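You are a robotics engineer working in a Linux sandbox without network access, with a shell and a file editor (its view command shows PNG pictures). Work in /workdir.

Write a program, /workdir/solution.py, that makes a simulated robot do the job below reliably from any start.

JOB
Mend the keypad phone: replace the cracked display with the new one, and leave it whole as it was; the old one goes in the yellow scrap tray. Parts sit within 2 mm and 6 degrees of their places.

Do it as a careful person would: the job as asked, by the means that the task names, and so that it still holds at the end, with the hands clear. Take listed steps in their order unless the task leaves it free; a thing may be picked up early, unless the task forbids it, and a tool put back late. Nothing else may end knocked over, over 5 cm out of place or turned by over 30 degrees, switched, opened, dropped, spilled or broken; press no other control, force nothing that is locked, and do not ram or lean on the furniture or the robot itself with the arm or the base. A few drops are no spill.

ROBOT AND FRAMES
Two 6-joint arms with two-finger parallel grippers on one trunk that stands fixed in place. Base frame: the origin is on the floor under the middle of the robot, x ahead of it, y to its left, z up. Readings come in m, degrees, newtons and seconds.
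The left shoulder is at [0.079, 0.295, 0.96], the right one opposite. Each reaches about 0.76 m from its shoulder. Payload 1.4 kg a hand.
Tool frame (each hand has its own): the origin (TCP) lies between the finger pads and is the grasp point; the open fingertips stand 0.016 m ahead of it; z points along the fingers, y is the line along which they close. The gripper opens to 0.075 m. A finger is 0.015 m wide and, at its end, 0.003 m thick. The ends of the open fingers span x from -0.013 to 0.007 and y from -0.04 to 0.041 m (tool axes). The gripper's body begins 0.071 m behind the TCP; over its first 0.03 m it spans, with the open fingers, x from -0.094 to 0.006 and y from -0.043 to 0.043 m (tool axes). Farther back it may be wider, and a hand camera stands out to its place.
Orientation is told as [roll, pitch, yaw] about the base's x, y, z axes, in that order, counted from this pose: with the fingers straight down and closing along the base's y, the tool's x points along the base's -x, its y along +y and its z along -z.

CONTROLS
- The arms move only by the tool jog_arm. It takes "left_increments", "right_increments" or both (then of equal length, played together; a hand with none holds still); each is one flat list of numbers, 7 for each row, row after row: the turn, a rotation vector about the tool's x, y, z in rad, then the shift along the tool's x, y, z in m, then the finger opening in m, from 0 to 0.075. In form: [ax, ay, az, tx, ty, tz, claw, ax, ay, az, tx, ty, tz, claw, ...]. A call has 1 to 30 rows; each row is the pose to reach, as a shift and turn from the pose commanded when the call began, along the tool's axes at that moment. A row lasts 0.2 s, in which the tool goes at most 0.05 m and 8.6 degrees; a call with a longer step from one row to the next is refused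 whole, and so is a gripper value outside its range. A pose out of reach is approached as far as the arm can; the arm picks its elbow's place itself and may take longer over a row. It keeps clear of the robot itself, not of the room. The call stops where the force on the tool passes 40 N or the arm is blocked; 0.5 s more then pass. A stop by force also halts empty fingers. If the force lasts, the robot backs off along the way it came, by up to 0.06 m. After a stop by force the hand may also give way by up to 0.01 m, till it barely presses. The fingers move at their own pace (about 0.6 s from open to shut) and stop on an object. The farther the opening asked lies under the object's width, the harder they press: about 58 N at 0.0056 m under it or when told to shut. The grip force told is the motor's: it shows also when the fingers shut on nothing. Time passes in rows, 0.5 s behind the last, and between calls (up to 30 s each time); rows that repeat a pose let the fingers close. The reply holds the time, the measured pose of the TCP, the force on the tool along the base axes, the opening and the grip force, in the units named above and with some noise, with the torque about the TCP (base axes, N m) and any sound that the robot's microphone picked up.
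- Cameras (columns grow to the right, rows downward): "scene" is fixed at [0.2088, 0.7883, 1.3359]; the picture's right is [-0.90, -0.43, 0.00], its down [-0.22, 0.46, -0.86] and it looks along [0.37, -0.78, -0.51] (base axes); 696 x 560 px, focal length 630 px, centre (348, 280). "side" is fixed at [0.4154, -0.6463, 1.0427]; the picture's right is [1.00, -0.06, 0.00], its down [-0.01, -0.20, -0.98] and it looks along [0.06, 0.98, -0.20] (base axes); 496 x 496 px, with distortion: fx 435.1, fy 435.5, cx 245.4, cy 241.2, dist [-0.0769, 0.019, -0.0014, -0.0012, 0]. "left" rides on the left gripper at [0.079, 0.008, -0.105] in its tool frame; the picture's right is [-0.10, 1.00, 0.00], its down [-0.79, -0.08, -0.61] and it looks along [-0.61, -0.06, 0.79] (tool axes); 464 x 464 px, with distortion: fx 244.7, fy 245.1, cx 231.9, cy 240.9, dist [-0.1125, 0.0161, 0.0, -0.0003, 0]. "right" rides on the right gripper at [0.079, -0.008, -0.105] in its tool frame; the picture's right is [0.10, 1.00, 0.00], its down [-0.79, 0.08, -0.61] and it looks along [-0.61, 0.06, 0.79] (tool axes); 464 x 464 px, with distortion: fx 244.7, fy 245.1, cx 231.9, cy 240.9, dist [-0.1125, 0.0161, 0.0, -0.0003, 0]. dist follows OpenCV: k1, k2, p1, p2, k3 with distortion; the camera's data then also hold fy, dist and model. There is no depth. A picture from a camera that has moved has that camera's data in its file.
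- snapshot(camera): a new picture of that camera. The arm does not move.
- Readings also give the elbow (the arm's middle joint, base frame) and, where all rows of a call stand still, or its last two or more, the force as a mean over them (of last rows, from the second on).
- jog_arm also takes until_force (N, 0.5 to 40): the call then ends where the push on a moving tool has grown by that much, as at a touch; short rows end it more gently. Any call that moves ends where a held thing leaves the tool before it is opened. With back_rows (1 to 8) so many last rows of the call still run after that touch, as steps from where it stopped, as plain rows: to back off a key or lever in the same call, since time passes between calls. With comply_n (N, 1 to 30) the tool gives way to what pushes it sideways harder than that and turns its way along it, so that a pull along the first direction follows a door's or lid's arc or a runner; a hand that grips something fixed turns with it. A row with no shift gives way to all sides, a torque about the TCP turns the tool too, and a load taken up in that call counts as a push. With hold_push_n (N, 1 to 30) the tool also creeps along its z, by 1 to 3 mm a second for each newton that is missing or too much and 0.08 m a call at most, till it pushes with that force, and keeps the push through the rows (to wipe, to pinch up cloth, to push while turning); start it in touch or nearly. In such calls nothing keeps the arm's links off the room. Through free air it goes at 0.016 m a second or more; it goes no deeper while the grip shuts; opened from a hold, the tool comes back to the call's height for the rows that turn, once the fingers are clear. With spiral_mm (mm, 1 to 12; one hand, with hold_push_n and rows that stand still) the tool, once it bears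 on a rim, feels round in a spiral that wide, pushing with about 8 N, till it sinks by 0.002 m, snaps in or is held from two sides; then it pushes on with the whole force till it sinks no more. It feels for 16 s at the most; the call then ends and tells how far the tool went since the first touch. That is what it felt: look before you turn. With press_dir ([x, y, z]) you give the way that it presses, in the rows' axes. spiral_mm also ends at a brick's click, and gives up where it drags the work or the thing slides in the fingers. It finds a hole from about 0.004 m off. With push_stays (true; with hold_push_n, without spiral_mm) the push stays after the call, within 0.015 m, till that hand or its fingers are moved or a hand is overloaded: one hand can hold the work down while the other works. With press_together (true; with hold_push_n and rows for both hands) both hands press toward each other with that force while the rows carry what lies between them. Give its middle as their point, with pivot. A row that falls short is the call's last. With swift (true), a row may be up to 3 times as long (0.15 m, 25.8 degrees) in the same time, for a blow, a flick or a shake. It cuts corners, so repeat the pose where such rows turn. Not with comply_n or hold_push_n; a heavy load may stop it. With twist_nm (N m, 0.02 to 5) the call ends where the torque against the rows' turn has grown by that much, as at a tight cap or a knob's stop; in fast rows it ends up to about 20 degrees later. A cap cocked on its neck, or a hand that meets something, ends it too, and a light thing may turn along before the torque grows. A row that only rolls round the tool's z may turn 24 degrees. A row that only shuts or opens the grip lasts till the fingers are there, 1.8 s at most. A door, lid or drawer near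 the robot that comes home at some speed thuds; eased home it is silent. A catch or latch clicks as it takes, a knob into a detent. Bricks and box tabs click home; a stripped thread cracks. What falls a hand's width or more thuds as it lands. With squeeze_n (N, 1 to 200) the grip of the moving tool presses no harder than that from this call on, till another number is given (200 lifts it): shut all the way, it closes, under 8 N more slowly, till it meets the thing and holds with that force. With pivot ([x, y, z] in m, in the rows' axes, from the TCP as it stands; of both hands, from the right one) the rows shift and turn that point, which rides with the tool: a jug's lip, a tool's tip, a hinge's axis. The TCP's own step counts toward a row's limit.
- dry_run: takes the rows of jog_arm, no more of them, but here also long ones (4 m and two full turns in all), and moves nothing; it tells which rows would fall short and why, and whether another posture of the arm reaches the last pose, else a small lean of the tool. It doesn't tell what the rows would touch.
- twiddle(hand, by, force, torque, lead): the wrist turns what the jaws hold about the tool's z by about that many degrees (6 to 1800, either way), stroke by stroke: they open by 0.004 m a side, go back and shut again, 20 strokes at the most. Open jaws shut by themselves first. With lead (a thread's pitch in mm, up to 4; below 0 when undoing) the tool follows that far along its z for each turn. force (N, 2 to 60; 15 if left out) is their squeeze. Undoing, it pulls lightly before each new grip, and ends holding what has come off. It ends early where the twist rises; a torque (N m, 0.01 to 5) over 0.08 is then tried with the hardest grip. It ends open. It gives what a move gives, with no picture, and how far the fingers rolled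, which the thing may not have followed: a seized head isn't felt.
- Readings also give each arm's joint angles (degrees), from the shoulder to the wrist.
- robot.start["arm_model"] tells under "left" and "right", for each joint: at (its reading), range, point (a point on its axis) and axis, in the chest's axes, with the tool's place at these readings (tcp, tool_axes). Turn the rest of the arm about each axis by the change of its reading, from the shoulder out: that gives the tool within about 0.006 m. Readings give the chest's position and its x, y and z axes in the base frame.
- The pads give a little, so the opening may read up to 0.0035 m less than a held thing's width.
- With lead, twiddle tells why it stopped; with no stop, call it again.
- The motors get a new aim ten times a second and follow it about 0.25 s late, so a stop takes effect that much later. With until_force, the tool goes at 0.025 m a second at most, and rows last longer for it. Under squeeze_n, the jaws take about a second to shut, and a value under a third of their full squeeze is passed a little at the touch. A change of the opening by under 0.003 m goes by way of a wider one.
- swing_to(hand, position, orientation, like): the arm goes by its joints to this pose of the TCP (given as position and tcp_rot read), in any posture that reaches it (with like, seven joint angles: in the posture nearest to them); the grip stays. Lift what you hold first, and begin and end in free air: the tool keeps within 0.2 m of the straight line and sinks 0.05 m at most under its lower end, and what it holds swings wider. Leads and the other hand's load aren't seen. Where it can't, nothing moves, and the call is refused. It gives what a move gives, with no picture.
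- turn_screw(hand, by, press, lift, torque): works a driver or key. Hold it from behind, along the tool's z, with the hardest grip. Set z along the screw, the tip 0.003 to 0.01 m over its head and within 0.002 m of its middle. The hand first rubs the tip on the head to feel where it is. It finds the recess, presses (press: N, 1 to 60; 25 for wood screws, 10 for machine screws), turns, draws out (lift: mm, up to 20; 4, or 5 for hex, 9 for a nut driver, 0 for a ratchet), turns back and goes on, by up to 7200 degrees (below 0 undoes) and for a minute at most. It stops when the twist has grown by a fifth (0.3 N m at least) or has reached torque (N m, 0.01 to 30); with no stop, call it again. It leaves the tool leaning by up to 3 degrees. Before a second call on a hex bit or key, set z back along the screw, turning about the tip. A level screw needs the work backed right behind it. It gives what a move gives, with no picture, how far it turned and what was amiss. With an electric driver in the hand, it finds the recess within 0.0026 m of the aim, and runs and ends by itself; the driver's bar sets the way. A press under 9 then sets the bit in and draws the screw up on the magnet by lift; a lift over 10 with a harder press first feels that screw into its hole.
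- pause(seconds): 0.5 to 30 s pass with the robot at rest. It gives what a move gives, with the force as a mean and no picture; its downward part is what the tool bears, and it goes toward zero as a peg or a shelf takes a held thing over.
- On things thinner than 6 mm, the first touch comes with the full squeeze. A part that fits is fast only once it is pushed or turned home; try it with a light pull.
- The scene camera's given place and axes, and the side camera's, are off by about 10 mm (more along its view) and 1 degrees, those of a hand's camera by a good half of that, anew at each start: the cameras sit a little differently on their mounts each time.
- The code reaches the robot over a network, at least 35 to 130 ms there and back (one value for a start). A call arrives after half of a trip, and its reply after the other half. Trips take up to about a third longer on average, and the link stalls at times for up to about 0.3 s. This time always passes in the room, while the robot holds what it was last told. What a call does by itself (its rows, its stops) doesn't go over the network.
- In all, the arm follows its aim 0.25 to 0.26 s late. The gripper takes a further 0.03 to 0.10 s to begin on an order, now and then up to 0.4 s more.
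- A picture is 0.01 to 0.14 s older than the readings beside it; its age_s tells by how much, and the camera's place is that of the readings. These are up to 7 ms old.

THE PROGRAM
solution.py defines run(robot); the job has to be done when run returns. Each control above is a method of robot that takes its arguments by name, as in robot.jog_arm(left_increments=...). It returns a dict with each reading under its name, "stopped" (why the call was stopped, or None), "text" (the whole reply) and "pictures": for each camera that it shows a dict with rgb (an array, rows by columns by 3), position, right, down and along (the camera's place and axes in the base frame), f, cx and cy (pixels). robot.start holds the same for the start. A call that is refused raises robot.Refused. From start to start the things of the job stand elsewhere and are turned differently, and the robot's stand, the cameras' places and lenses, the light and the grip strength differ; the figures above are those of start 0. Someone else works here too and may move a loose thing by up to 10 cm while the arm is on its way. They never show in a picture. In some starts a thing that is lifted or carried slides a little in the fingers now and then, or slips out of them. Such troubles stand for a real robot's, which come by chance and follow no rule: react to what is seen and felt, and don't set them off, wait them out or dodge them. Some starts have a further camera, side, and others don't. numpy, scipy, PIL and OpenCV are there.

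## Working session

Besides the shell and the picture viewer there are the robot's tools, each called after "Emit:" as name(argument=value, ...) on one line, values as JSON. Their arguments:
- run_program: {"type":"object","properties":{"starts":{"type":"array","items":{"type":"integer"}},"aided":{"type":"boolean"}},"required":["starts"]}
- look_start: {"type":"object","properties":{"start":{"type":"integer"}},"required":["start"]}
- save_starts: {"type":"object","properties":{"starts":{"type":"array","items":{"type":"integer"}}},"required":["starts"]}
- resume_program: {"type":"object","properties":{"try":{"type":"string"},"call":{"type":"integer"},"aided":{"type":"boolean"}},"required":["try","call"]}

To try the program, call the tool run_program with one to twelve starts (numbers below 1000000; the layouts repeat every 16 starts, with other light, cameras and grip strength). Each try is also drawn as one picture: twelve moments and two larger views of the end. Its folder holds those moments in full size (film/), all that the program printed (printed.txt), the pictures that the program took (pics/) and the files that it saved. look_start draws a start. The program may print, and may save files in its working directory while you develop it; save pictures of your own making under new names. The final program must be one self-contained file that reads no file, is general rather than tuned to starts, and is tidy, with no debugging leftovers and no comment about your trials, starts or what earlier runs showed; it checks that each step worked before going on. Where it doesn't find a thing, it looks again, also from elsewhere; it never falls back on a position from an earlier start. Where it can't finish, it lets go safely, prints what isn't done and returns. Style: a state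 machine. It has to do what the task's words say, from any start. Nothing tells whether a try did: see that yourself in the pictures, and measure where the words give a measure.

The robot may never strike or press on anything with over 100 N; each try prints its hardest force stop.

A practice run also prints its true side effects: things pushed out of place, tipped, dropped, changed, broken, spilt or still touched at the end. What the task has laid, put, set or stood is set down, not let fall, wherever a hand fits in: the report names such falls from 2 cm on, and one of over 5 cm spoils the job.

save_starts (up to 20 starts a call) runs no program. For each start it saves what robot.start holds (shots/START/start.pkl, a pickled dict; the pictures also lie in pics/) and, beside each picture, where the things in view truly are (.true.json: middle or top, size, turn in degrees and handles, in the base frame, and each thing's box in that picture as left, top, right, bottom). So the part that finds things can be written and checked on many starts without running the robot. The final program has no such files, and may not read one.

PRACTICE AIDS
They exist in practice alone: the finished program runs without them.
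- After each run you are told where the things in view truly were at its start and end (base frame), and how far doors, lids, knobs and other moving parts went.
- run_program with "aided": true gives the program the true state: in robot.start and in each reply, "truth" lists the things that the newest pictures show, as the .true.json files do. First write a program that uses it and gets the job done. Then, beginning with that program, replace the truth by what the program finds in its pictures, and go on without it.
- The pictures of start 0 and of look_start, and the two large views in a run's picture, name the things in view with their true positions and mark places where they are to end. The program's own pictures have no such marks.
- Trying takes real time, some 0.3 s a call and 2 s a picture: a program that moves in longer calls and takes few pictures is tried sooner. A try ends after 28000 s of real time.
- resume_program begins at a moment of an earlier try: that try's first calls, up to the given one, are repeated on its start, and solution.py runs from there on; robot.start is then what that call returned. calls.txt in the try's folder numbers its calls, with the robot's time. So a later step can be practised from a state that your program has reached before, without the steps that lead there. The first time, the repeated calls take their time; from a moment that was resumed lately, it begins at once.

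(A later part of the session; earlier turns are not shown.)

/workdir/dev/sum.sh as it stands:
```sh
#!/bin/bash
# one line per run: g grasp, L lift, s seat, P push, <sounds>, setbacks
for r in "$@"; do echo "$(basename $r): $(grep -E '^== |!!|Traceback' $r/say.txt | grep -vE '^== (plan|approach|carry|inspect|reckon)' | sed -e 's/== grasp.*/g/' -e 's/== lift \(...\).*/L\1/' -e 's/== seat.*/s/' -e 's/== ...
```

Emit:
run_program(starts=[182,183,184,186,187,188,190,191])

```text
start 182: the program ran to its end; ended at 611 s after 424 calls; force stops 0; side effects: none; picture: runs/050_start182/film.png
truly, at the start (base frame, m): rubber keypad middle [0.418, 0.2, 0.78], turned -90.0 degrees; new display middle [0.379, 0.06, 0.756], turned -56.0 degrees; steel display frame middle [0.44, 0.2, 0.777], turned -90.0 degrees; red front cover middle [0.44, 0.2, 0.777], turned -90.0 degrees; cracked display middle [0.466, 0.2, 0.777], turned -90.0 degrees; yellow scrap tray top [0.522, 0.074, 0.744], turned -92.0 degrees; green spares mat middle [0.379, 0.06, 0.747], turned -56.0 degrees; green ribbed mat middle [0.408, 0.418, 0.749], turned -67.0 degrees; yellow scrap tray middle [0.522, 0.074, 0.754], turned -92.0 degrees
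truly, at the end (base frame, m): rubber keypad middle [0.418, 0.2, 0.78], turned -90.0 degrees; new display middle [0.379, 0.06, 0.756], turned -56.0 degrees; steel display frame middle [0.44, 0.2, 0.777], turned -90.0 degrees; red front cover middle [0.376, 0.491, 0.755], turned -67.0 degrees; cracked display middle [0.466, 0.2, 0.777], turned -90.0 degrees; yellow scrap tray top [0.522, 0.074, 0.744], turned -92.0 degrees; green ribbed mat middle [0.408, 0.418, 0.749], turned -67.0 degrees; green spares mat middle [0.379, 0.06, 0.747], turned -56.0 degrees; yellow scrap tray middle [0.522, 0.074, 0.754], turned -92.0 degrees

start 183: the program ran to its end; ended at 605 s after 365 calls; force stops 0; side effects: none; picture: runs/050_start183/film.png
truly, at the start (base frame, m): rubber keypad middle [0.418, 0.15, 0.78], turned -90.0 degrees; new display middle [0.377, -0.047, 0.756], turned -90.0 degrees; steel display frame middle [0.44, 0.15, 0.777], turned -90.0 degrees; red front cover middle [0.44, 0.15, 0.777], turned -90.0 degrees; cracked display middle [0.466, 0.15, 0.777], turned -90.0 degrees; yellow scrap tray top [0.521, -0.024, 0.744], turned -80.0 degrees; green ribbed mat middle [0.375, 0.364, 0.749], turned -77.0 degrees; green spares mat middle [0.377, -0.047, 0.747], turned -90.0 degrees; yellow scrap tray middle [0.521, -0.024, 0.754], turned -80.0 degrees
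truly, at the end (base frame, m): rubber keypad middle [0.418, 0.15, 0.78], turned -90.0 degrees; new display middle [0.377, -0.047, 0.756], turned -90.0 degrees; steel display frame middle [0.44, 0.15, 0.777], turned -90.0 degrees; red front cover middle [0.358, 0.438, 0.755], turned -77.0 degrees; cracked display middle [0.466, 0.15, 0.777], turned -90.0 degrees; yellow scrap tray top [0.521, -0.024, 0.744], turned -80.0 degrees; green ribbed mat middle [0.375, 0.364, 0.749], turned -77.0 degrees; green spares mat middle [0.377, -0.047, 0.747], turned -90.0 degrees; yellow scrap tray middle [0.521, -0.024, 0.754], turned -80.0 degrees

start 184: the program ran to its end; ended at 567 s after 371 calls; force stops 0; side effects: none; picture: runs/050_start184/film.png
truly, at the start (base frame, m): rubber keypad middle [0.368, 0.2, 0.78], turned -90.0 degrees; new display middle [0.319, 0.058, 0.756], turned -64.0 degrees; steel display frame middle [0.39, 0.2, 0.777], turned -90.0 degrees; red front cover middle [0.39, 0.2, 0.777], turned -90.0 degrees; cracked display middle [0.416, 0.2, 0.777], turned -90.0 degrees; yellow scrap tray top [0.497, -0.021, 0.744], turned -97.0 degrees; green spares mat middle [0.319, 0.058, 0.747], turned -64.0 degrees; green ribbed mat middle [0.453, 0.46, 0.749], turned -104.0 degrees; yellow scrap tray middle [0.497, -0.021, 0.754], turned -97.0 degrees; keypad phone leaflet middle [0.695, 0.285, 0.873], turned -92.0 degrees
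truly, at the end (base frame, m): rubber keypad middle [0.366, 0.2, 0.781], turned -91.0 degrees; new display middle [0.319, 0.058, 0.756], turned -64.0 degrees; steel display frame middle [0.39, 0.2, 0.777], turned -90.0 degrees; red front cover middle [0.471, 0.535, 0.755], turned -104.0 degrees; cracked display middle [0.416, 0.2, 0.777], turned -90.0 degrees; yellow scrap tray top [0.497, -0.021, 0.744], turned -97.0 degrees; green ribbed mat middle [0.453, 0.46, 0.749], turned -104.0 degrees; green spares mat middle [0.319, 0.058, 0.747], turned -64.0 degrees; yellow scrap tray middle [0.497, -0.021, 0.754], turned -97.0 degrees; keypad phone leaflet middle [0.695, 0.285, 0.873], turned -92.0 degrees

start 186: the program ran to its end; ended at 614 s after 365 calls; force stops 0; side effects: none; picture: runs/050_start186/film.png
truly, at the start (base frame, m): rubber keypad middle [0.468, 0.15, 0.78], turned -90.0 degrees; new display middle [0.366, -0.017, 0.756], turned -95.0 degrees; red front cover middle [0.49, 0.15, 0.777], turned -90.0 degrees; cracked display middle [0.516, 0.15, 0.777], turned -90.0 degrees; yellow scrap tray top [0.548, -0.028, 0.744], turned -89.0 degrees; green spares mat middle [0.366, -0.017, 0.747], turned -95.0 degrees; yellow scrap tray middle [0.548, -0.028, 0.754], turned -89.0 degrees; green ribbed mat middle [0.467, 0.365, 0.749], turned -114.0 degrees
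truly, at the end (base frame, m): rubber keypad middle [0.468, 0.15, 0.78], turned -90.0 degrees; new display middle [0.366, -0.017, 0.756], turned -95.0 degrees; steel display frame middle [0.49, 0.15, 0.777], turned -90.0 degrees; red front cover middle [0.499, 0.437, 0.755], turned -114.0 degrees; cracked display middle [0.516, 0.15, 0.777], turned -90.0 degrees; yellow scrap tray top [0.548, -0.028, 0.744], turned -89.0 degrees; green ribbed mat middle [0.467, 0.365, 0.749], turned -114.0 degrees; green spares mat middle [0.366, -0.017, 0.747], turned -95.0 degrees

start 187: the program ran to its end; ended at 1189 s after 700 calls; force stops 0; side effects: none; picture: runs/050_start187/film.png
truly, at the start (base frame, m): rubber keypad middle [0.468, 0.15, 0.78], turned -90.0 degrees; new display middle [0.404, -0.021, 0.756], turned -83.0 degrees; steel display frame middle [0.49, 0.15, 0.777], turned -90.0 degrees; red front cover middle [0.49, 0.15, 0.777], turned -90.0 degrees; cracked display middle [0.516, 0.15, 0.777], turned -90.0 degrees; yellow scrap tray top [0.551, -0.005, 0.744], turned -77.0 degrees; green ribbed mat middle [0.475, 0.38, 0.749], turned -115.0 degrees; green spares mat middle [0.404, -0.021, 0.747], turned -83.0 degrees; yellow scrap tray middle [0.551, -0.005, 0.754], turned -77.0 degrees
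truly, at the end (base frame, m): rubber keypad middle [0.467, 0.15, 0.781], turned -90.0 degrees; new display middle [0.404, -0.021, 0.756], turned -83.0 degrees; steel display frame middle [0.49, 0.15, 0.777], turned -90.0 degrees; red front cover middle [0.51, 0.453, 0.755], turned -115.0 degrees; cracked display middle [0.516, 0.15, 0.777], turned -90.0 degrees; yellow scrap tray top [0.551, -0.005, 0.744], turned -77.0 degrees; green ribbed mat middle [0.475, 0.38, 0.749], turned -115.0 degrees; green spares mat middle [0.404, -0.021, 0.747], turned -83.0 degrees

start 188: the program ran to its end; ended at 825 s after 575 calls; force stops 0; side effects: none; picture: runs/050_start188/film.png
truly, at the start (base frame, m): rubber keypad middle [0.418, 0.15, 0.78], turned -90.0 degrees; new display middle [0.302, 0.053, 0.756], turned -106.0 degrees; red front cover middle [0.44, 0.15, 0.777], turned -90.0 degrees; cracked display middle [0.466, 0.15, 0.777], turned -90.0 degrees; yellow scrap tray top [0.497, -0.031, 0.744], turned 106.0 degrees; green spares mat middle [0.302, 0.053, 0.747], turned -106.0 degrees; green ribbed mat middle [0.357, 0.392, 0.749], turned -96.0 degrees; yellow scrap tray middle [0.497, -0.031, 0.754], turned 106.0 degrees
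truly, at the end (base frame, m): rubber keypad middle [0.418, 0.15, 0.78], turned -90.0 degrees; new display middle [0.302, 0.053, 0.756], turned -106.0 degrees; steel display frame middle [0.44, 0.15, 0.777], turned -90.0 degrees; red front cover middle [0.364, 0.469, 0.755], turned -96.0 degrees; cracked display middle [0.466, 0.15, 0.777], turned -90.0 degrees; yellow scrap tray top [0.497, -0.031, 0.744], turned 106.0 degrees; green ribbed mat middle [0.357, 0.392, 0.749], turned -96.0 degrees; green spares mat middle [0.302, 0.053, 0.747], turned -106.0 degrees; yellow scrap tray middle [0.497, -0.031, 0.754], turned 106.0 degrees

start 190: the program ran to its end; ended at 1045 s after 630 calls; force stops 0; side effects: none; picture: runs/050_start190/film.png
truly, at the start (base frame, m): rubber keypad middle [0.468, 0.2, 0.78], turned -90.0 degrees; new display middle [0.394, 0.029, 0.756], turned -61.0 degrees; steel display frame middle [0.49, 0.2, 0.777], turned -90.0 degrees; red front cover middle [0.49, 0.2, 0.777], turned -90.0 degrees; cracked display middle [0.516, 0.2, 0.777], turned -90.0 degrees; yellow scrap tray top [0.536, 0.033, 0.744], turned -79.0 degrees; green spares mat middle [0.394, 0.029, 0.747], turned -61.0 degrees; green ribbed mat middle [0.468, 0.439, 0.749], turned -70.0 degrees; yellow scrap tray middle [0.536, 0.033, 0.754], turned -79.0 degrees
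truly, at the end (base frame, m): rubber keypad middle [0.468, 0.201, 0.78], turned -90.0 degrees; new display middle [0.394, 0.029, 0.756], turned -61.0 degrees; steel display frame middle [0.49, 0.2, 0.777], turned -90.0 degrees; red front cover middle [0.439, 0.511, 0.755], turned -70.0 degrees; cracked display middle [0.516, 0.2, 0.777], turned -90.0 degrees; yellow scrap tray top [0.536, 0.033, 0.744], turned -79.0 degrees; green ribbed mat middle [0.468, 0.439, 0.749], turned -70.0 degrees; green spares mat middle [0.394, 0.029, 0.747], turned -61.0 degrees

start 191: the program ran to its end; ended at 249 s after 112 calls; force stops 0; side effects: none; picture: runs/050_start191/film.png
truly, at the start (base frame, m): rubber keypad middle [0.368, 0.1, 0.78], turned -90.0 degrees; new display middle [0.27, -0.03, 0.756], turned -61.0 degrees; steel display frame middle [0.39, 0.1, 0.777], turned -90.0 degrees; red front cover middle [0.39, 0.1, 0.777], turned -90.0 degrees; cracked display middle [0.416, 0.1, 0.777], turned -90.0 degrees; yellow scrap tray top [0.447, -0.047, 0.744], turned -107.0 degrees; green spares mat middle [0.27, -0.03, 0.747], turned -61.0 degrees; yellow scrap tray middle [0.447, -0.047, 0.754], turned -107.0 degrees; green ribbed mat middle [0.412, 0.33, 0.749], turned -88.0 degrees; keypad phone leaflet middle [0.649, 0.016, 0.873], turned -85.0 degrees
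truly, at the end (base frame, m): rubber keypad middle [0.371, 0.184, 0.744], turned 89.0 degrees; new display middle [0.27, -0.03, 0.756], turned -61.0 degrees; steel display frame middle [0.387, 0.139, 0.762], turned -100.0 degrees; red front cover middle [0.408, 0.409, 0.755], turned -88.0 degrees; cracked display middle [0.416, 0.1, 0.777], turned -90.0 degrees; yellow scrap tray top [0.447, -0.047, 0.744], turned -107.0 degrees; green ribbed mat middle [0.412, 0.331, 0.749], turned -88.0 degrees; green spares mat middle [0.27, -0.03, 0.747], turned -61.0 degrees; yellow scrap tray middle [0.447, -0.047, 0.754], turned -107.0 degrees
The keypad is not to be found.
Not done: the keypad is not put in its place on the ribbed mat.
Not done: the display frame is not put in its place on the phone.
Not done: the keypad is not put in its place on the phone.
Not done: the display frame is not put in its place on the ribbed mat.
Not done: the display frame is not put in its place on the phone.
Not done: the display frame is not put in its place on the ribbed mat.
Not done: the display frame is not put in its place on the phone.
```

```bash
cd /workdir; dev/sum.sh runs/050* | sed -e 's/{LOST} SEARCH //g' -e 's/FOUND  //g' -e 's/{Not done.*/NOTDONE/' -e 's/, / /g'
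```

```text
050_start182:  g Lcov <pop> d | g Ldis <pop> {DROP 8 of 11} {ribbed [-15 -52 9 -28 -1 -4]} {ALT} {fetch_keypad display frame} g g Lkey d | {ALT} g Ldis d | g Ldis s P <snap> <pop> g <snap> Ldis <pop> s P <snap> | g g g Lkey s P | g Ldis <pop> {DROP 6 of 11} {ribbed [-28 -94 6 15 0 -9]} g Ldis d | g Ldis {DROP 2 of 11} {ribbed [-14 -41 9 -15 0 -4]} g Ldis s P <snap> | g g Ldis <pop> {DROP 9 of 11} {ribbed [-9 -37 1 -1 0 -2]} {ALT} g Ldis d | g Ldis {DROP 8 of 11} {phone [-9 66 7 -16 0 6]} g Ldis s P <snap> | END 
050_start183:  g Lcov <pop> d | g Ldis <pop> {DROP 9 of 11} {ribbed [-2 0 12 0 0 -1]} | g Ldis {DROP 5 of 11} {ribbed [8 -110 9 20 3 -6]} g Ldis s P <snap> | g g Ldis <pop> {DROP 1 of 11} {phone [-4 8 39 -3 0 0]} g Ldis d | g Ldis {DROP 9 of 11} {phone [-18 38 20 -46 -6 -5]} {ALT} g Ldis d {fetch_keypad display frame} g Lkey d | g Ldis s P <snap> | g Lkey s P | g Ldis <pop> {DROP 2 of 11} {phone [-22 48 9 -15 -1 -4]} {ALT} g Ldis d | g Ldis {DROP 4 of 11} {ribbed [6 -79 14 0 1 -5]} g Ldis s P <snap> | END 
050_start184:  g Lcov <pop> d | g Ldis <pop> {DROP 10 of 14} {ribbed [-4 -72 11 0 0 3]} g Ldis d | g Ldis {DROP 6 of 13} {ribbed [-7 -141 2 6 1 7]} g Ldis s P <snap> | g Ldis <pop> {DROP 5 of 13} {phone [23 109 0 0 0 -6]} g Ldis d | g Ldis {DROP 8 of 13} {phone [21 104 0 -1 2 -5]} g Ldis s P <snap> | g Ldis <pop> {DROP 9 of 13} {ribbed [-3 -74 11 0 0 3]} g Ldis d | g {fetch_keypad display frame} g Lkey d {the ribbed mat is not where it was.} d {the ribbed mat is not where it was.} d {the ribbed mat is not where it was.} {divert keypad} d | g Ldis s P <snap> | g Lkey s P | END 
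050_start186:  g Lcov <pop> d | g Ldis <pop> {DROP 4 of 11} {ribbed [62 -110 3 -3 0 14]} g {ALT} g Ldis d | g Ldis {DROP 5 of 11} {ribbed [42 -100 11 20 1 12]} g Ldis s P <snap> | g Ldis <pop> {DROP 7 of 10} {phone [4 56 8 -7 2 0]} g {ALT} g Ldis d | g Ldis {DROP 9 of 11} {phone [-5 46 10 -7 1 1]} {ALT} g Ldis d g Ldis s P <snap> | g Ldis <pop> {DROP 6 of 11} {ribbed [46 -80 9 0 7 11]} g Ldis d | g Ldis {DROP 9 of 11} {phone [-2 5 38 -2 0 -1]} g Ldis s P <snap> | END 
050_start187:  g Lcov <pop> d | g Ldis <pop> {DROP 3 of 11} {phone [-10 68 6 -18 -2 -2]} g g g {ALT} {fetch_keypad display frame} g g g g Lkey d | g {ALT} g Ldis d {the ribbed mat is not where it was.} d {the ribbed mat is not where it was.} {divert display frame} d | g Ldis s P {the display frame catches on its way down.} s P <snap> | g Lkey s P | g Ldis <pop> {DROP 7 of 11} {ribbed [38 -69 8 2 8 8]} g Ldis d | g Ldis {DROP 5 of 11} {ribbed [51 -98 9 16 0 10]} g Ldis s P <snap> | g Ldis <pop> {DROP 2 of 11} {phone [-2 31 27 -52 0 0]} g {ALT} SEARCH {phone [-5 3 43 -1 2 -2]} {fetch_keypad display frame} {ALT} SEARCH {phone [-28 42 16 -46 -8 -8]} {ALT} g {ALT} g g {ALT} g Lkey d | g SEARCH {phone [-9 33 26 -55 1 0]} {ALT} g g {ALT} g {ALT} g g {ALT} g Ldis d {the ribbed mat is not where it was.} {divert display frame} d | g Ldis s P <snap> | g g Lkey s P | END 
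050_start188:  g Lcov <pop> d | g g Ldis <pop> {DROP 5 of 13} {ribbed [66 -144 -5 -1 0 1]} g g {ALT} g Ldis d | g Ldis {DROP 2 of 13} {ribbed [17 -45 2 0 0 -1]} g Ldis s P <snap> | g Ldis <pop> {DROP 3 of 13} {phone [-21 72 4 -15 0 -1]} g g g Ldis d | g Ldis {DROP 8 of 13} {phone [-34 97 1 0 2 -2]} g g g {ALT} g Ldis d g Ldis s P {the display frame catches on its way down.} {divert display frame} d {fetch_keypad display frame} g Lkey d | g Ldis s P <snap> | g Lkey s P g Lkey s P | g Ldis <pop> {DROP 11 of 13} {ribbed [18 -44 8 -17 0 0]} g Ldis d | g Ldis {DROP 10 of 13} {phone [-20 56 8 -18 1 -1]} g Ldis s P <snap> | END 
050_start190:  g Lcov <pop> d | g Ldis <pop> {DROP 10 of 12} {ribbed [-13 -29 1 0 0 -1]} {ALT} g Ldis d | g Ldis {DROP 1 of 12} {ribbed [-8 -12 10 17 2 -6]} g Ldis s P <snap> | g Ldis <pop> {DROP 5 of 12} {ribbed [-35 -127 0 6 1 -11]} g SEARCH {ribbed [-37 -129 4 4 2 -12]} {fetch_keypad display frame} g Lkey d | g g Ldis d {the ribbed mat is not where it was.} d {the ribbed mat is not where it was.} {divert display frame} d | g Ldis s P <snap> | g Lkey s P | g Ldis <pop> {DROP 2 of 12} {phone [-17 35 20 -44 -7 -8]} {ALT} g {ALT} SEARCH {phone [-8 36 21 -48 0 -1]} {fetch_keypad display frame} {ALT} g g g {ALT} g {ALT} g {ALT} g g {ALT} g Lkey {divert keypad} d | {ALT} g Ldis d {the ribbed mat is not where it was.} d {the ribbed mat is not where it was.} d {the ribbed mat is not where it was.} {divert display frame} d | g Ldis s P <snap> | g g Lkey s P g Lkey s P | END 
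050_start191:  g Lcov <pop> d | g Ldis <pop> {DROP 6 of 12} {ribbed [-17 -110 2 0 0 6]} {ALT} g Ldis d | g Ldis {DROP 10 of 12} {phone [-3 37 20 -45 -5 -3]} {fetch_keypad display frame} SEARCH {The keypad is not to be found.} END NOTDONE
```

```bash
cd /workdir; cp dev/sol.py dev/sol_v8.py; wc -l dev/sol.py; sed -n 1,420p dev/sol.py
```

```text
1384 dev/sol.py
"""Mend the keypad phone: swap its cracked display for the new one.

The cover and the display frame (with the keypad on it) are parked on the ribbed mat, the cracked
display goes into the scrap tray, and the new display, the frame and the cover are snapped in.

Lengths are in mm, angles in degrees, and heights count from the bench. A pose is a 4x4 matrix.
A hand's pose is that of the point between its fingertips, unturned when the fingers point down.
"""
from collections import namedtuple
from functools import lru_cache
from itertools import chain, product

import cv2
import numpy as np
from numpy.linalg import inv, norm
from scipy.spatial.transform import Rotation

BENCH = 740.0  # nominal height above the floor; each close look measures it anew


# ---------------------------------------------------------------- poses

def rotation(vector):
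    return cv2.Rodrigues(np.radians(np.asarray(vector, float)))[0]


def rigid(turn, place):
    result = np.eye(4)
    result[:3, :3], result[:3, 3] = turn, place
    return result


def pose(x=0.0, y=0.0, z=0.0, yaw=0.0, pitch=0.0, roll=0.0):
    return rigid(rotation([0, 0, yaw]) @ rotation([0, pitch, 0]) @ rotation([roll, 0, 0]), (x, y, z))


def twist(vector):
    """The pose of a shift (first three numbers) and a rotation vector (last three)."""
    return rigid(rotation(vector[3:]), vector[:3])


def untwist(frame):
    return np.r_[frame[:3, 3], np.degrees(Rotation.from_matrix(frame[:3, :3]).as_rotvec())]


def apply(frame, points):
    return np.asarray(points, float) @ frame[:3, :3].T + frame[:3, 3]


def line(start, goal, stride, least=1):
    """Poses from start to goal, at most stride and 5 degrees apart."""
    step = untwist(inv(start) @ goal)
    count = int(max(least, np.ceil(norm(step[:3]) / stride), np.ceil(norm(step[3:]) / 5)))
    return [start @ twist(step * (i + 1) / count) for i in range(count)]


def yaw_of(frame):
    return np.degrees(np.arctan2(frame[1, 0], frame[0, 0]))


def levelled(frame):
    return pose(*frame[:3, 3], yaw_of(frame))


def heights(*levels):
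    return [pose(z=level) for level in levels]


def raised(frame, height):
    return pose(z=height) @ frame


def apart(one, other):
    """Level distance between two poses."""
    return norm(one[:2, 3] - other[:2, 3])


def from_base(position):
    return 1000 * np.asarray(position, float) - (0, 0, BENCH)


# ---------------------------------------------------------------- what the things look like

# Weights on red, green and blue that grow across an edge, going into the thing.
LIGHT, DARK, RED, GREEN, YELLOW, SLATE = range(6)
COLOURS = np.array([[1 / 3, 1 / 3, 1 / 3], [-1 / 3, -1 / 3, -1 / 3], [1, -.5, -.5],
                    [-.75, 1, -.25], [.5, .5, -1], [-2.05, -.05, 1.95]], np.float32)
UNSEEN = np.nan


def rectangle(x0, x1, y0, y1, radius=0.0):
    """A closed line, counter-clockwise. With a radius, every fourth piece is a straight side."""
    if not radius:
        return [(x0, y0), (x1, y0), (x1, y1), (x0, y1), (x0, y0)]
    centres = rectangle(x0 + radius, x1 - radius, y0 + radius, y1 - radius)[1:]
    points = [(x + radius * np.cos(a), y + radius * np.sin(a)) for k, (x, y) in enumerate(centres)
              for a in np.linspace(k - 1, k, 4) * np.pi / 2]
    return points[-1:] + points


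def circle(x, y, radius):
    return [(x + radius * np.cos(a), y + radius * np.sin(a)) for a in np.linspace(0, 2 * np.pi, 13)]


def box(length, width, top, x=0.0, y=0.0, foot=0.0):
    """The ranges of x, y and z."""
    return np.array([(x - length / 2, x + length / 2), (y - width / 2, y + width / 2), (foot, top)])


def grid(length, width, step=5.0):
    """Points all over a level rectangle about the origin."""
    xs, ys = (np.linspace(-side / 2, side / 2, int(side / step) + 2) for side in (length, width))
    return np.array(list(product(xs, ys, [0])))


def edge(corners, top, colour, foot=None, step=3.0, margin=1.5, without=()):
    """Points along a line with the thing on its left: x, y, top, foot, tangent and colour.

    Where the wall under the line faces the camera, the edge shows at the foot of that wall."""
    rows = []
    for k, (a, b) in enumerate(zip(np.array(corners, float), np.array(corners[1:], float))):
        length = norm(b - a)
        count = 0 if k in without else max(1, int((length - 2 * margin) / step) + 1)
        for along in np.linspace(margin, length - margin, count) if count != 1 else [length / 2]:
            rows.append([*(a + (b - a) * along / length), top, top if foot is None else foot,
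                         *((b - a) / length), 0, colour])
    return np.reshape(rows, (-1, 8))


class Shape:
    """The edges of a thing, its bounding box, the boxes it is built of, and those that may hide its edges."""

    def __init__(self, edges, size, boxes=None, blinds=(), contrast=.7, check=lambda view, frame: True):
        self.edges = np.vstack(edges)
        self.size = np.array(size, float)
        self.boxes = boxes or [box(*size)]
        self.blinds = blinds
        self.contrast = contrast  # the least share of its edges in view that stand out against any ground
        self.check = check  # tells it from things with the same edges
        self.radius = norm(self.edges[:, :2], axis=1).max()
        self.corners = np.array(list(product((-.5, .5), (-.5, .5), (0, 1)))) * self.size

    def outline(self, eye):
        """Places, tangents and colours of the edge points that show from eye."""
        x, y, top, foot, dx, dy = self.edges.T[:6]
        facing = (eye[0] - x) * dy - (eye[1] - y) * dx > np.where(np.isnan(foot), .1 * (eye[2] - top), 0)
        points = np.c_[x, y, np.where(facing, foot, top)]
        shown = ~np.isnan(points[:, 2])
        for blind in self.blinds:
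            with np.errstate(all='ignore'):
                cuts = (blind - points[..., None]) / (eye - points)[..., None]
            enter, leave = cuts.min(2).max(1), cuts.max(2).min(1)
            shown &= ~((leave > enter) & (enter > 0))
        return points[shown], self.edges[shown, 4:7], self.edges[shown, 7].astype(int)

    def rests(self):
        """The ways a fallen thing may lie: flat at some height, or with one side propped up."""
        propped = [pose(z=4 + rise / 2, **{turn: sign * np.degrees(np.arcsin(rise / side))})
                   for rise in (12, 23, 32) for turn, side in zip(('pitch', 'roll'), self.size) for sign in (1, -1)]
        return heights(0, 13, 35, 24) + propped


def vice_edges():
    x0, x1, side, tab, reach = -92.0, 91.3, 45.0, 11.6, 66.7
    edges = [edge([(tab + 3, -side), (x1, -side), (x1, side), (tab + 3, side)], 9.25, SLATE, UNSEEN, 4, 3),
             edge([(-tab - 3, side), (x0, side), (x0, 12)], 9.25, SLATE, UNSEEN, 4, 3),
             edge([(x0, -12), (x0, -side), (-tab - 3, -side)], 9.25, SLATE, UNSEEN, 4, 3),
             edge([(-58.3, 20.5), (-58.3, -20.5)], 30.5, RED),
             edge(rectangle(-44, 3, -22.3, 22.3), 35, GREEN, without=(1, 3))]
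    for sign in (1, -1):
        corners = sign * np.array([(tab, side + 4), (tab, reach), (-tab, reach), (-tab, side + 4)])
        edges += [edge(corners, 5.15, SLATE, UNSEEN), edge(circle(0, sign * 57.15, 4.85), 8.0, LIGHT)]
    return edges


def cover_edges(base=0.0):
    return [edge(rectangle(-55.6, 56.0, -23.95, 23.95, 7.45), base + 7.8, RED, base + .3, 4, without=(12,)),
            edge(rectangle(12.65, 43.2, -16.65, 16.65)[::-1], base + 9, RED, margin=2),
            edge(rectangle(-43.0, -.5, -16.7, 16.7)[::-1], base + 9, RED, margin=2, without=(2,))]


def frame_edges():
    return [edge(rectangle(14.1, 42.5, -15.3, 15.3)[::-1], 5, LIGHT, margin=2),
            edge(rectangle(6, 50.7, -20.3, 20.3), 5, LIGHT, margin=2, without=(3,)),
            edge([(-49.9, 11), (-49.9, -11)], 1, LIGHT)]


def plate_edges():
    """The sides of the display frame's thin end, which show where the keypad is off."""
    return [edge(rectangle(-40, -4, -20.1, 20.1), 1, LIGHT, step=4, without=(1, 3))]


def key_edges(middle=0.0, top=7.0):
    edges = []
    for row, column in product(range(6), (-1, 0, 1)):
        x, y = middle + 7 * row - 17.5, 11 * column
        if row == 4 and column:
            key = rectangle(x - 3.2, x + 3.2, y - 5.15, y + 5.15)
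            edges.append(edge(key, top, GREEN if column > 0 else RED, step=2))
        else:
            outer = np.flatnonzero([column < 0, row == 5, column > 0, row == 0])
            edges.append(edge(rectangle(x - 2.8, x + 2.8, y - 4.8, y + 4.8), top, LIGHT, None, 5, 2.2, outer))
    return edges


def display_edges():
    body = [(-17.75, -11), (-17.75, -17.15), (18.55, -17.15), (18.55, 17.15), (-17.75, 17.15), (-17.75, 11)]
    return [edge(body, 4, LIGHT, step=2),
            edge(rectangle(-11.65, 16.5, -15.35, 15.35), 4, DARK, step=2),
            edge(rectangle(-17.75, -13.65, -8.7, 8.7), 4, YELLOW, step=2, without=(3,))]


def mat_edges(length, width):
    return [edge(rectangle(-length / 2, length / 2, -width / 2, width / 2), 2, GREEN, 0, length / 25, 7)]


def tray_edges():
    """A label may cover the middle of a long wall."""
    pieces = [([(-42, -60), (42, -60)], 0, 3.5), ([(50, -53), (50, -39)], 0, 1.5),
              ([(50, -39), (50, 39)], UNSEEN, 4), ([(50, 39), (50, 53)], 0, 1.5)]
    return [edge(sign * np.array(ends), 28, YELLOW, foot, step) for ends, foot, step in pieces for sign in (1, -1)]


def is_cracked(view, frame):
    """Cracks make a bright pattern on the glass of a display, while a glare on whole glass is smooth."""
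    points = grid(20, 17, 1.5) + (2, 1.5, 4)
    x, y, grey = *points.T[:2], view.colours(frame, points).mean(1)
    smooth = np.c_[np.ones_like(x), x, y, x * x, x * y, y * y]
    return np.median(np.abs(grey - smooth @ np.linalg.lstsq(smooth, grey, rcond=None)[0])) > 8


def is_whole(view, frame):
    return not is_cracked(view, frame)


def is_blank(view, frame):
    """The back of a display is plain white."""
    weakest = view.colours(frame, grid(28, 26, 2) + (0, 0, 4)).min(1)
    white = np.median(weakest)
    return white > 160 and np.mean(np.abs(weakest - white) < .12 * white) > .85


def bears_keypad(view, frame):
    """With the keypad out of its pocket, the keys and the display frame do not fit the picture as one."""
    seen = view.fit(FRAME, frame, PINCHED, view.mask)
    return seen.matched > .88 * seen.shown


Rib = namedtuple('Rib', 'y length width top')
RIBS = Rib(-70.3, 35.4, 27.6, 14), Rib(5.2, 83, 25.8, 14), Rib(78.3, 84, 28.2, 18)
VICE_BOXES = [box(184, 90, 9), box(24, 134, 7), box(144, 50, 31), box(112, 45, 35), box(28, 18, 30, -86)]
VICE_BLINDS = [box(106, 42, 34, foot=10), box(13, 50, 29, -65.5, foot=10), box(13, 50, 29, 65.5, foot=10),
               box(14, 18, 30, -93, foot=12), box(176, 88, 7, -2)]
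TRAY_BOXES = [box(100, 120, 4), box(6, 120, 28, 47), box(6, 120, 28, -47),
              box(100, 6, 28, 0, 57), box(100, 6, 28, 0, -57)]
VICE = Shape(vice_edges(), (200, 134, 43), VICE_BOXES, VICE_BLINDS)
CLOSED_PHONE = Shape(vice_edges() + cover_edges(33), VICE.size, VICE_BOXES, VICE_BLINDS, contrast=.6)
RIBBED_MAT = Shape(mat_edges(190, 230)
                   + [edge(rectangle(-r.length / 2, r.length / 2, r.y - r.width / 2, r.y + r.width / 2),
                           r.top, LIGHT, step=4) for r in RIBS], (190, 230, 18),
                   [box(190, 230, 2)] + [box(r.length, r.width, r.top, 0, r.y) for r in RIBS], contrast=.6)
SPARES_MAT = Shape(mat_edges(90, 90), (90, 90, 14), [box(90, 90, 2), box(27, 27, 14)], contrast=.8)
TRAY = Shape(tray_edges(), (100, 120, 28), TRAY_BOXES, contrast=.82)
COVER = Shape(cover_edges(), (112, 48, 9))
KEYPAD = Shape(key_edges(), (46, 36, 7))
POCKET = pose(-22, 0, 1)  # where the keypad lies on the display frame, held by its weight alone
FRAME = Shape(frame_edges() + key_edges(-22, 8), (100, 40, 8))
BARE_FRAME = Shape(frame_edges() + plate_edges(), (100, 40, 5), contrast=.78)
OLD_DISPLAY = Shape(display_edges(), (36, 34, 4), contrast=.6, check=is_cracked)
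NEW_DISPLAY = Shape(display_edges(), (36, 34, 4), contrast=.6, check=is_whole)
DISPLAY_BACK = Shape([edge(rectangle(-18.15, 18.15, -17.15, 17.15), 4, LIGHT, step=1.5)], (36, 34, 4), check=is_blank)

# The outline of one finger: along the hand's x, outward from the pad, and up from the fingertip.
FINGER = np.array([(-11.2, 13.2, 54.05), (-9.23, 5.71, 30.93), (-6.12, 2.84, .29), (-6.12, 0, .29),
                   (7.29, 0, 1.43), (34.95, 0, 41.92)])
FINGER_ROOT = np.array([(62.7, 0, 82.4), (-12.6, 45, 71.0)])


def fingers(opening):
    rows = []
    for sign in (1, -1):
        corners = (FINGER + (0, opening / 2, 0)) * (1, sign, 1)
        for a, b, count in zip(corners, corners[1:], (12, 12, 1, 6, 14)):
            for along in np.linspace(.12, .88, count) if count > 1 else (.45, .55):
                point = a + (b - a) * along
                rows.append([*point, point[2], *(sign * (b - a) / norm(b - a)), DARK])
    return Shape([rows], (0, 0, 0), contrast=.6)


# ---------------------------------------------------------------- finding things in pictures

Sighting = namedtuple('Sighting', 'pose matched shown even')  # even: no side of the thing is missing
FLAT = heights(0)
NEAR = (6, 6, 4, 1.5, 1.5, 4)  # slack of a fit: a fixture seen from close by
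FAR = (20, 20, 15, 3, 3, 6)  # a fixture seen from afar
LYING = (6, 6, 3, 2, 2, 6)  # a part that lies where it was put
PINCHED = (4, 4, 3, .7, .7, 4)  # such a part, when the fingers have just shut on it
FALLEN = (8, 8, 10, 12, 12, 8)  # a part that may lie anyhow
HELD = (4, 1, 3, 1, 5, 2)  # a part between the fingers
CLOSE_AREAS = [(8, 3, heights(0, 5, -5))]  # reach, turn and heights of the search for a fixture
WIDE_AREAS = [(35, 10, heights(0, 7, -7, 14, -14, 21, -21)), (120, 35, heights(0, 10, -10))]


def camera_pose(picture):
    u, _, vt = np.linalg.svd(np.transpose([picture['right'], picture['down'], picture['along']]))
    return rigid(u @ vt, from_base(picture['position']))


def white_balance(picture):
    """Gains that bring the bench and the walls to an even grey."""
    pixels = np.asarray(picture['rgb'], np.float32)[:280].reshape(-1, 3)
    total = pixels.sum(1) + 1
    pale = (total > np.median(total)) & (np.abs(pixels / total[:, None] - 1 / 3).max(1) < .09)
    return 190 / np.median(pixels[pale], 0)


class View:
    """One picture, the pose of its camera, and a mask of what is in the way."""

    def __init__(self, picture, gains):
        self.rgb = np.asarray(picture['rgb'], np.float32) * gains.astype(np.float32)
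        self.focal = np.array([picture['f'], picture.get('fy', picture['f'])], float)
        self.centre = np.array([picture['cx'], picture['cy']], float) - .5
        self.distortion = np.array(picture.get('dist', np.zeros(5)), float)
        self.pose = camera_pose(picture)
        self.mask = np.zeros(self.rgb.shape[:2], np.uint8)

    def project(self, frame, points):
        """Pixels of points given in a frame; those far outside the view land outside the picture."""
        points = apply(inv(self.pose) @ frame, points)
        depth = np.maximum(points[..., 2], norm(points[..., :2], axis=-1) / 2 + 1e-6)
        x, y = points[..., 0] / depth, points[..., 1] / depth
        k1, k2, p1, p2, k3 = self.distortion
        r = x * x + y * y
        gain = 1 + r * (k1 + r * (k2 + r * k3))
        bent = np.stack([x * gain + 2 * p1 * x * y + p2 * (r + 2 * x * x),
                         y * gain + 2 * p2 * x * y + p1 * (r + 2 * y * y)], -1)
        return bent * self.focal + self.centre

    @staticmethod
    def sample(image, pixels, outside=None):
        pixels = pixels.astype(np.float32)
        border = cv2.BORDER_REPLICATE if outside is None else cv2.BORDER_CONSTANT
        return cv2.remap(image, pixels[..., 0], pixels[..., 1], cv2.INTER_LINEAR, None, border, outside or 0)

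    def colours(self, frame, points):
        return self.sample(self.rgb, self.project(frame, points)[None])[0]

    def faces(self, frame):
        """Whether the top of a thing shows; seen edge-on, any shape would fit any line."""
        eye = (inv(frame) @ self.pose)[:3, 3]
        return eye[2] > .25 * norm(eye)

    def masked(self, outlines, border):
        """The mask with these polygons of pixels added, each widened by border."""
        added = np.zeros_like(self.mask)
        for pixels in outlines:
            cv2.fillPoly(added, [np.round(pixels).astype(np.int32)], 255)
        return self.mask | cv2.dilate(added, np.ones((2 * border + 1,) * 2, np.uint8))

    def without(self, things):
        corners = [self.project(thing.pose, thing.shape.corners).astype(np.float32) for thing in things]
        return self.masked([cv2.convexHull(pixels)[:, 0] for pixels in corners], 3)

    def patches(self, colour, height, least, most):
        """Poses at the middles of the patches of a colour whose area, at that height, fits."""
        cell, origin = 4.0, np.array([100.0, -600.0])
        places = np.stack(np.meshgrid(np.arange(180), np.arange(340)), -1) * cell + origin
        pixels = self.project(pose(z=height), np.dstack([places, np.zeros(places.shape[:2])]))
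        rgb = self.sample(self.rgb, pixels, 0)
        strong = rgb @ COLOURS[colour] > {RED: .45, GREEN: .25, YELLOW: .6}[colour] * (rgb.mean(2) + 20)
        if colour == RED:
            strong &= rgb[..., 1] < .62 * rgb[..., 0]
        strong = cv2.morphologyEx(strong.astype(np.uint8), cv2.MORPH_CLOSE, np.ones((5, 5), np.uint8))
        _, _, stats, middles = cv2.connectedComponentsWithStats(strong)
        areas = stats[:, cv2.CC_STAT_AREA] * cell ** 2
        return [pose(*(middles[k] * cell + origin)) for k in np.argsort(-areas)
                if k and least < areas[k] < most][:4]

    def search(self, shape, guess, rest, reach, turn, mask):
        """The likeliest poses within reach and turn of guess, for a thing that has the pose rest on its plane."""
        eye = (inv(guess) @ self.pose)[:3, 3]
        cell = 1.6 * norm(eye) / self.focal[0]
        shifts, rim = int(reach / cell) + 1, int(shape.radius / cell) + 2
        axis = cell * np.arange(-shifts - rim, shifts + rim + 1)
        soft = cv2.GaussianBlur(self.rgb, (0, 0), .8)

        @lru_cache(None)
        def slopes(level, colour):
            pixels = self.project(guess, np.stack(np.meshgrid(axis, axis, [level * cell]), -1)[:, :, 0])
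            down, across = np.gradient(cv2.GaussianBlur(self.sample(soft, pixels) @ COLOURS[colour], (0, 0), .7))
            return (across - 1j * down) * (self.sample(mask, pixels, 255) == 0)

        span, found = 2 * shifts + 1, []
        turns = int(np.ceil(np.radians(turn) * shape.radius / (2 * cell)))
        for yaw in np.linspace(-turn, turn, 2 * turns + 1):
            turned = pose(yaw=yaw) @ rest
            points, tangents, colours = shape.outline(apply(inv(turned), eye))
            points, tangents = apply(turned, points), tangents @ turned[:3, :3].T
            tangents -= (eye - points) * (tangents[:, 2] / (eye - points)[:, 2])[:, None]
            inward = np.exp(1j * np.arctan2(tangents[:, 0], -tangents[:, 1])).astype(np.complex64)
            cells = np.round(points / cell).astype(int) + (rim, rim, 0)
            score = np.zeros((span, span), np.float32)
            for k in range(0, len(points), len(points) // 120 + 1):
                column, row, level = cells[k]
                slope = slopes(level, colours[k])[row:row + span, column:column + span]
                score += np.clip((slope * inward[k]).real, -4, 10)
            row, column = np.unravel_index(score.argmax(), score.shape)
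            found.append((score.max(), guess @ pose((column - shifts) * cell, (row - shifts) * cell) @ turned))
        best = []
        for _, frame in sorted(found, key=lambda item: -item[0]):
            if all(np.abs(apply(frame - other, shape.corners)).max() > 4 * cell for other in best):
                best.append(frame)
            if len(best) == 3:
                break
        return best

    def match(self, shape, frame, span, mask):
        """For each edge point in view: its place, side, normal and pixel, and the picture's edge within span."""
        points, tangents, colours = shape.outline((inv(frame) @ self.pose)[:3, 3])
```

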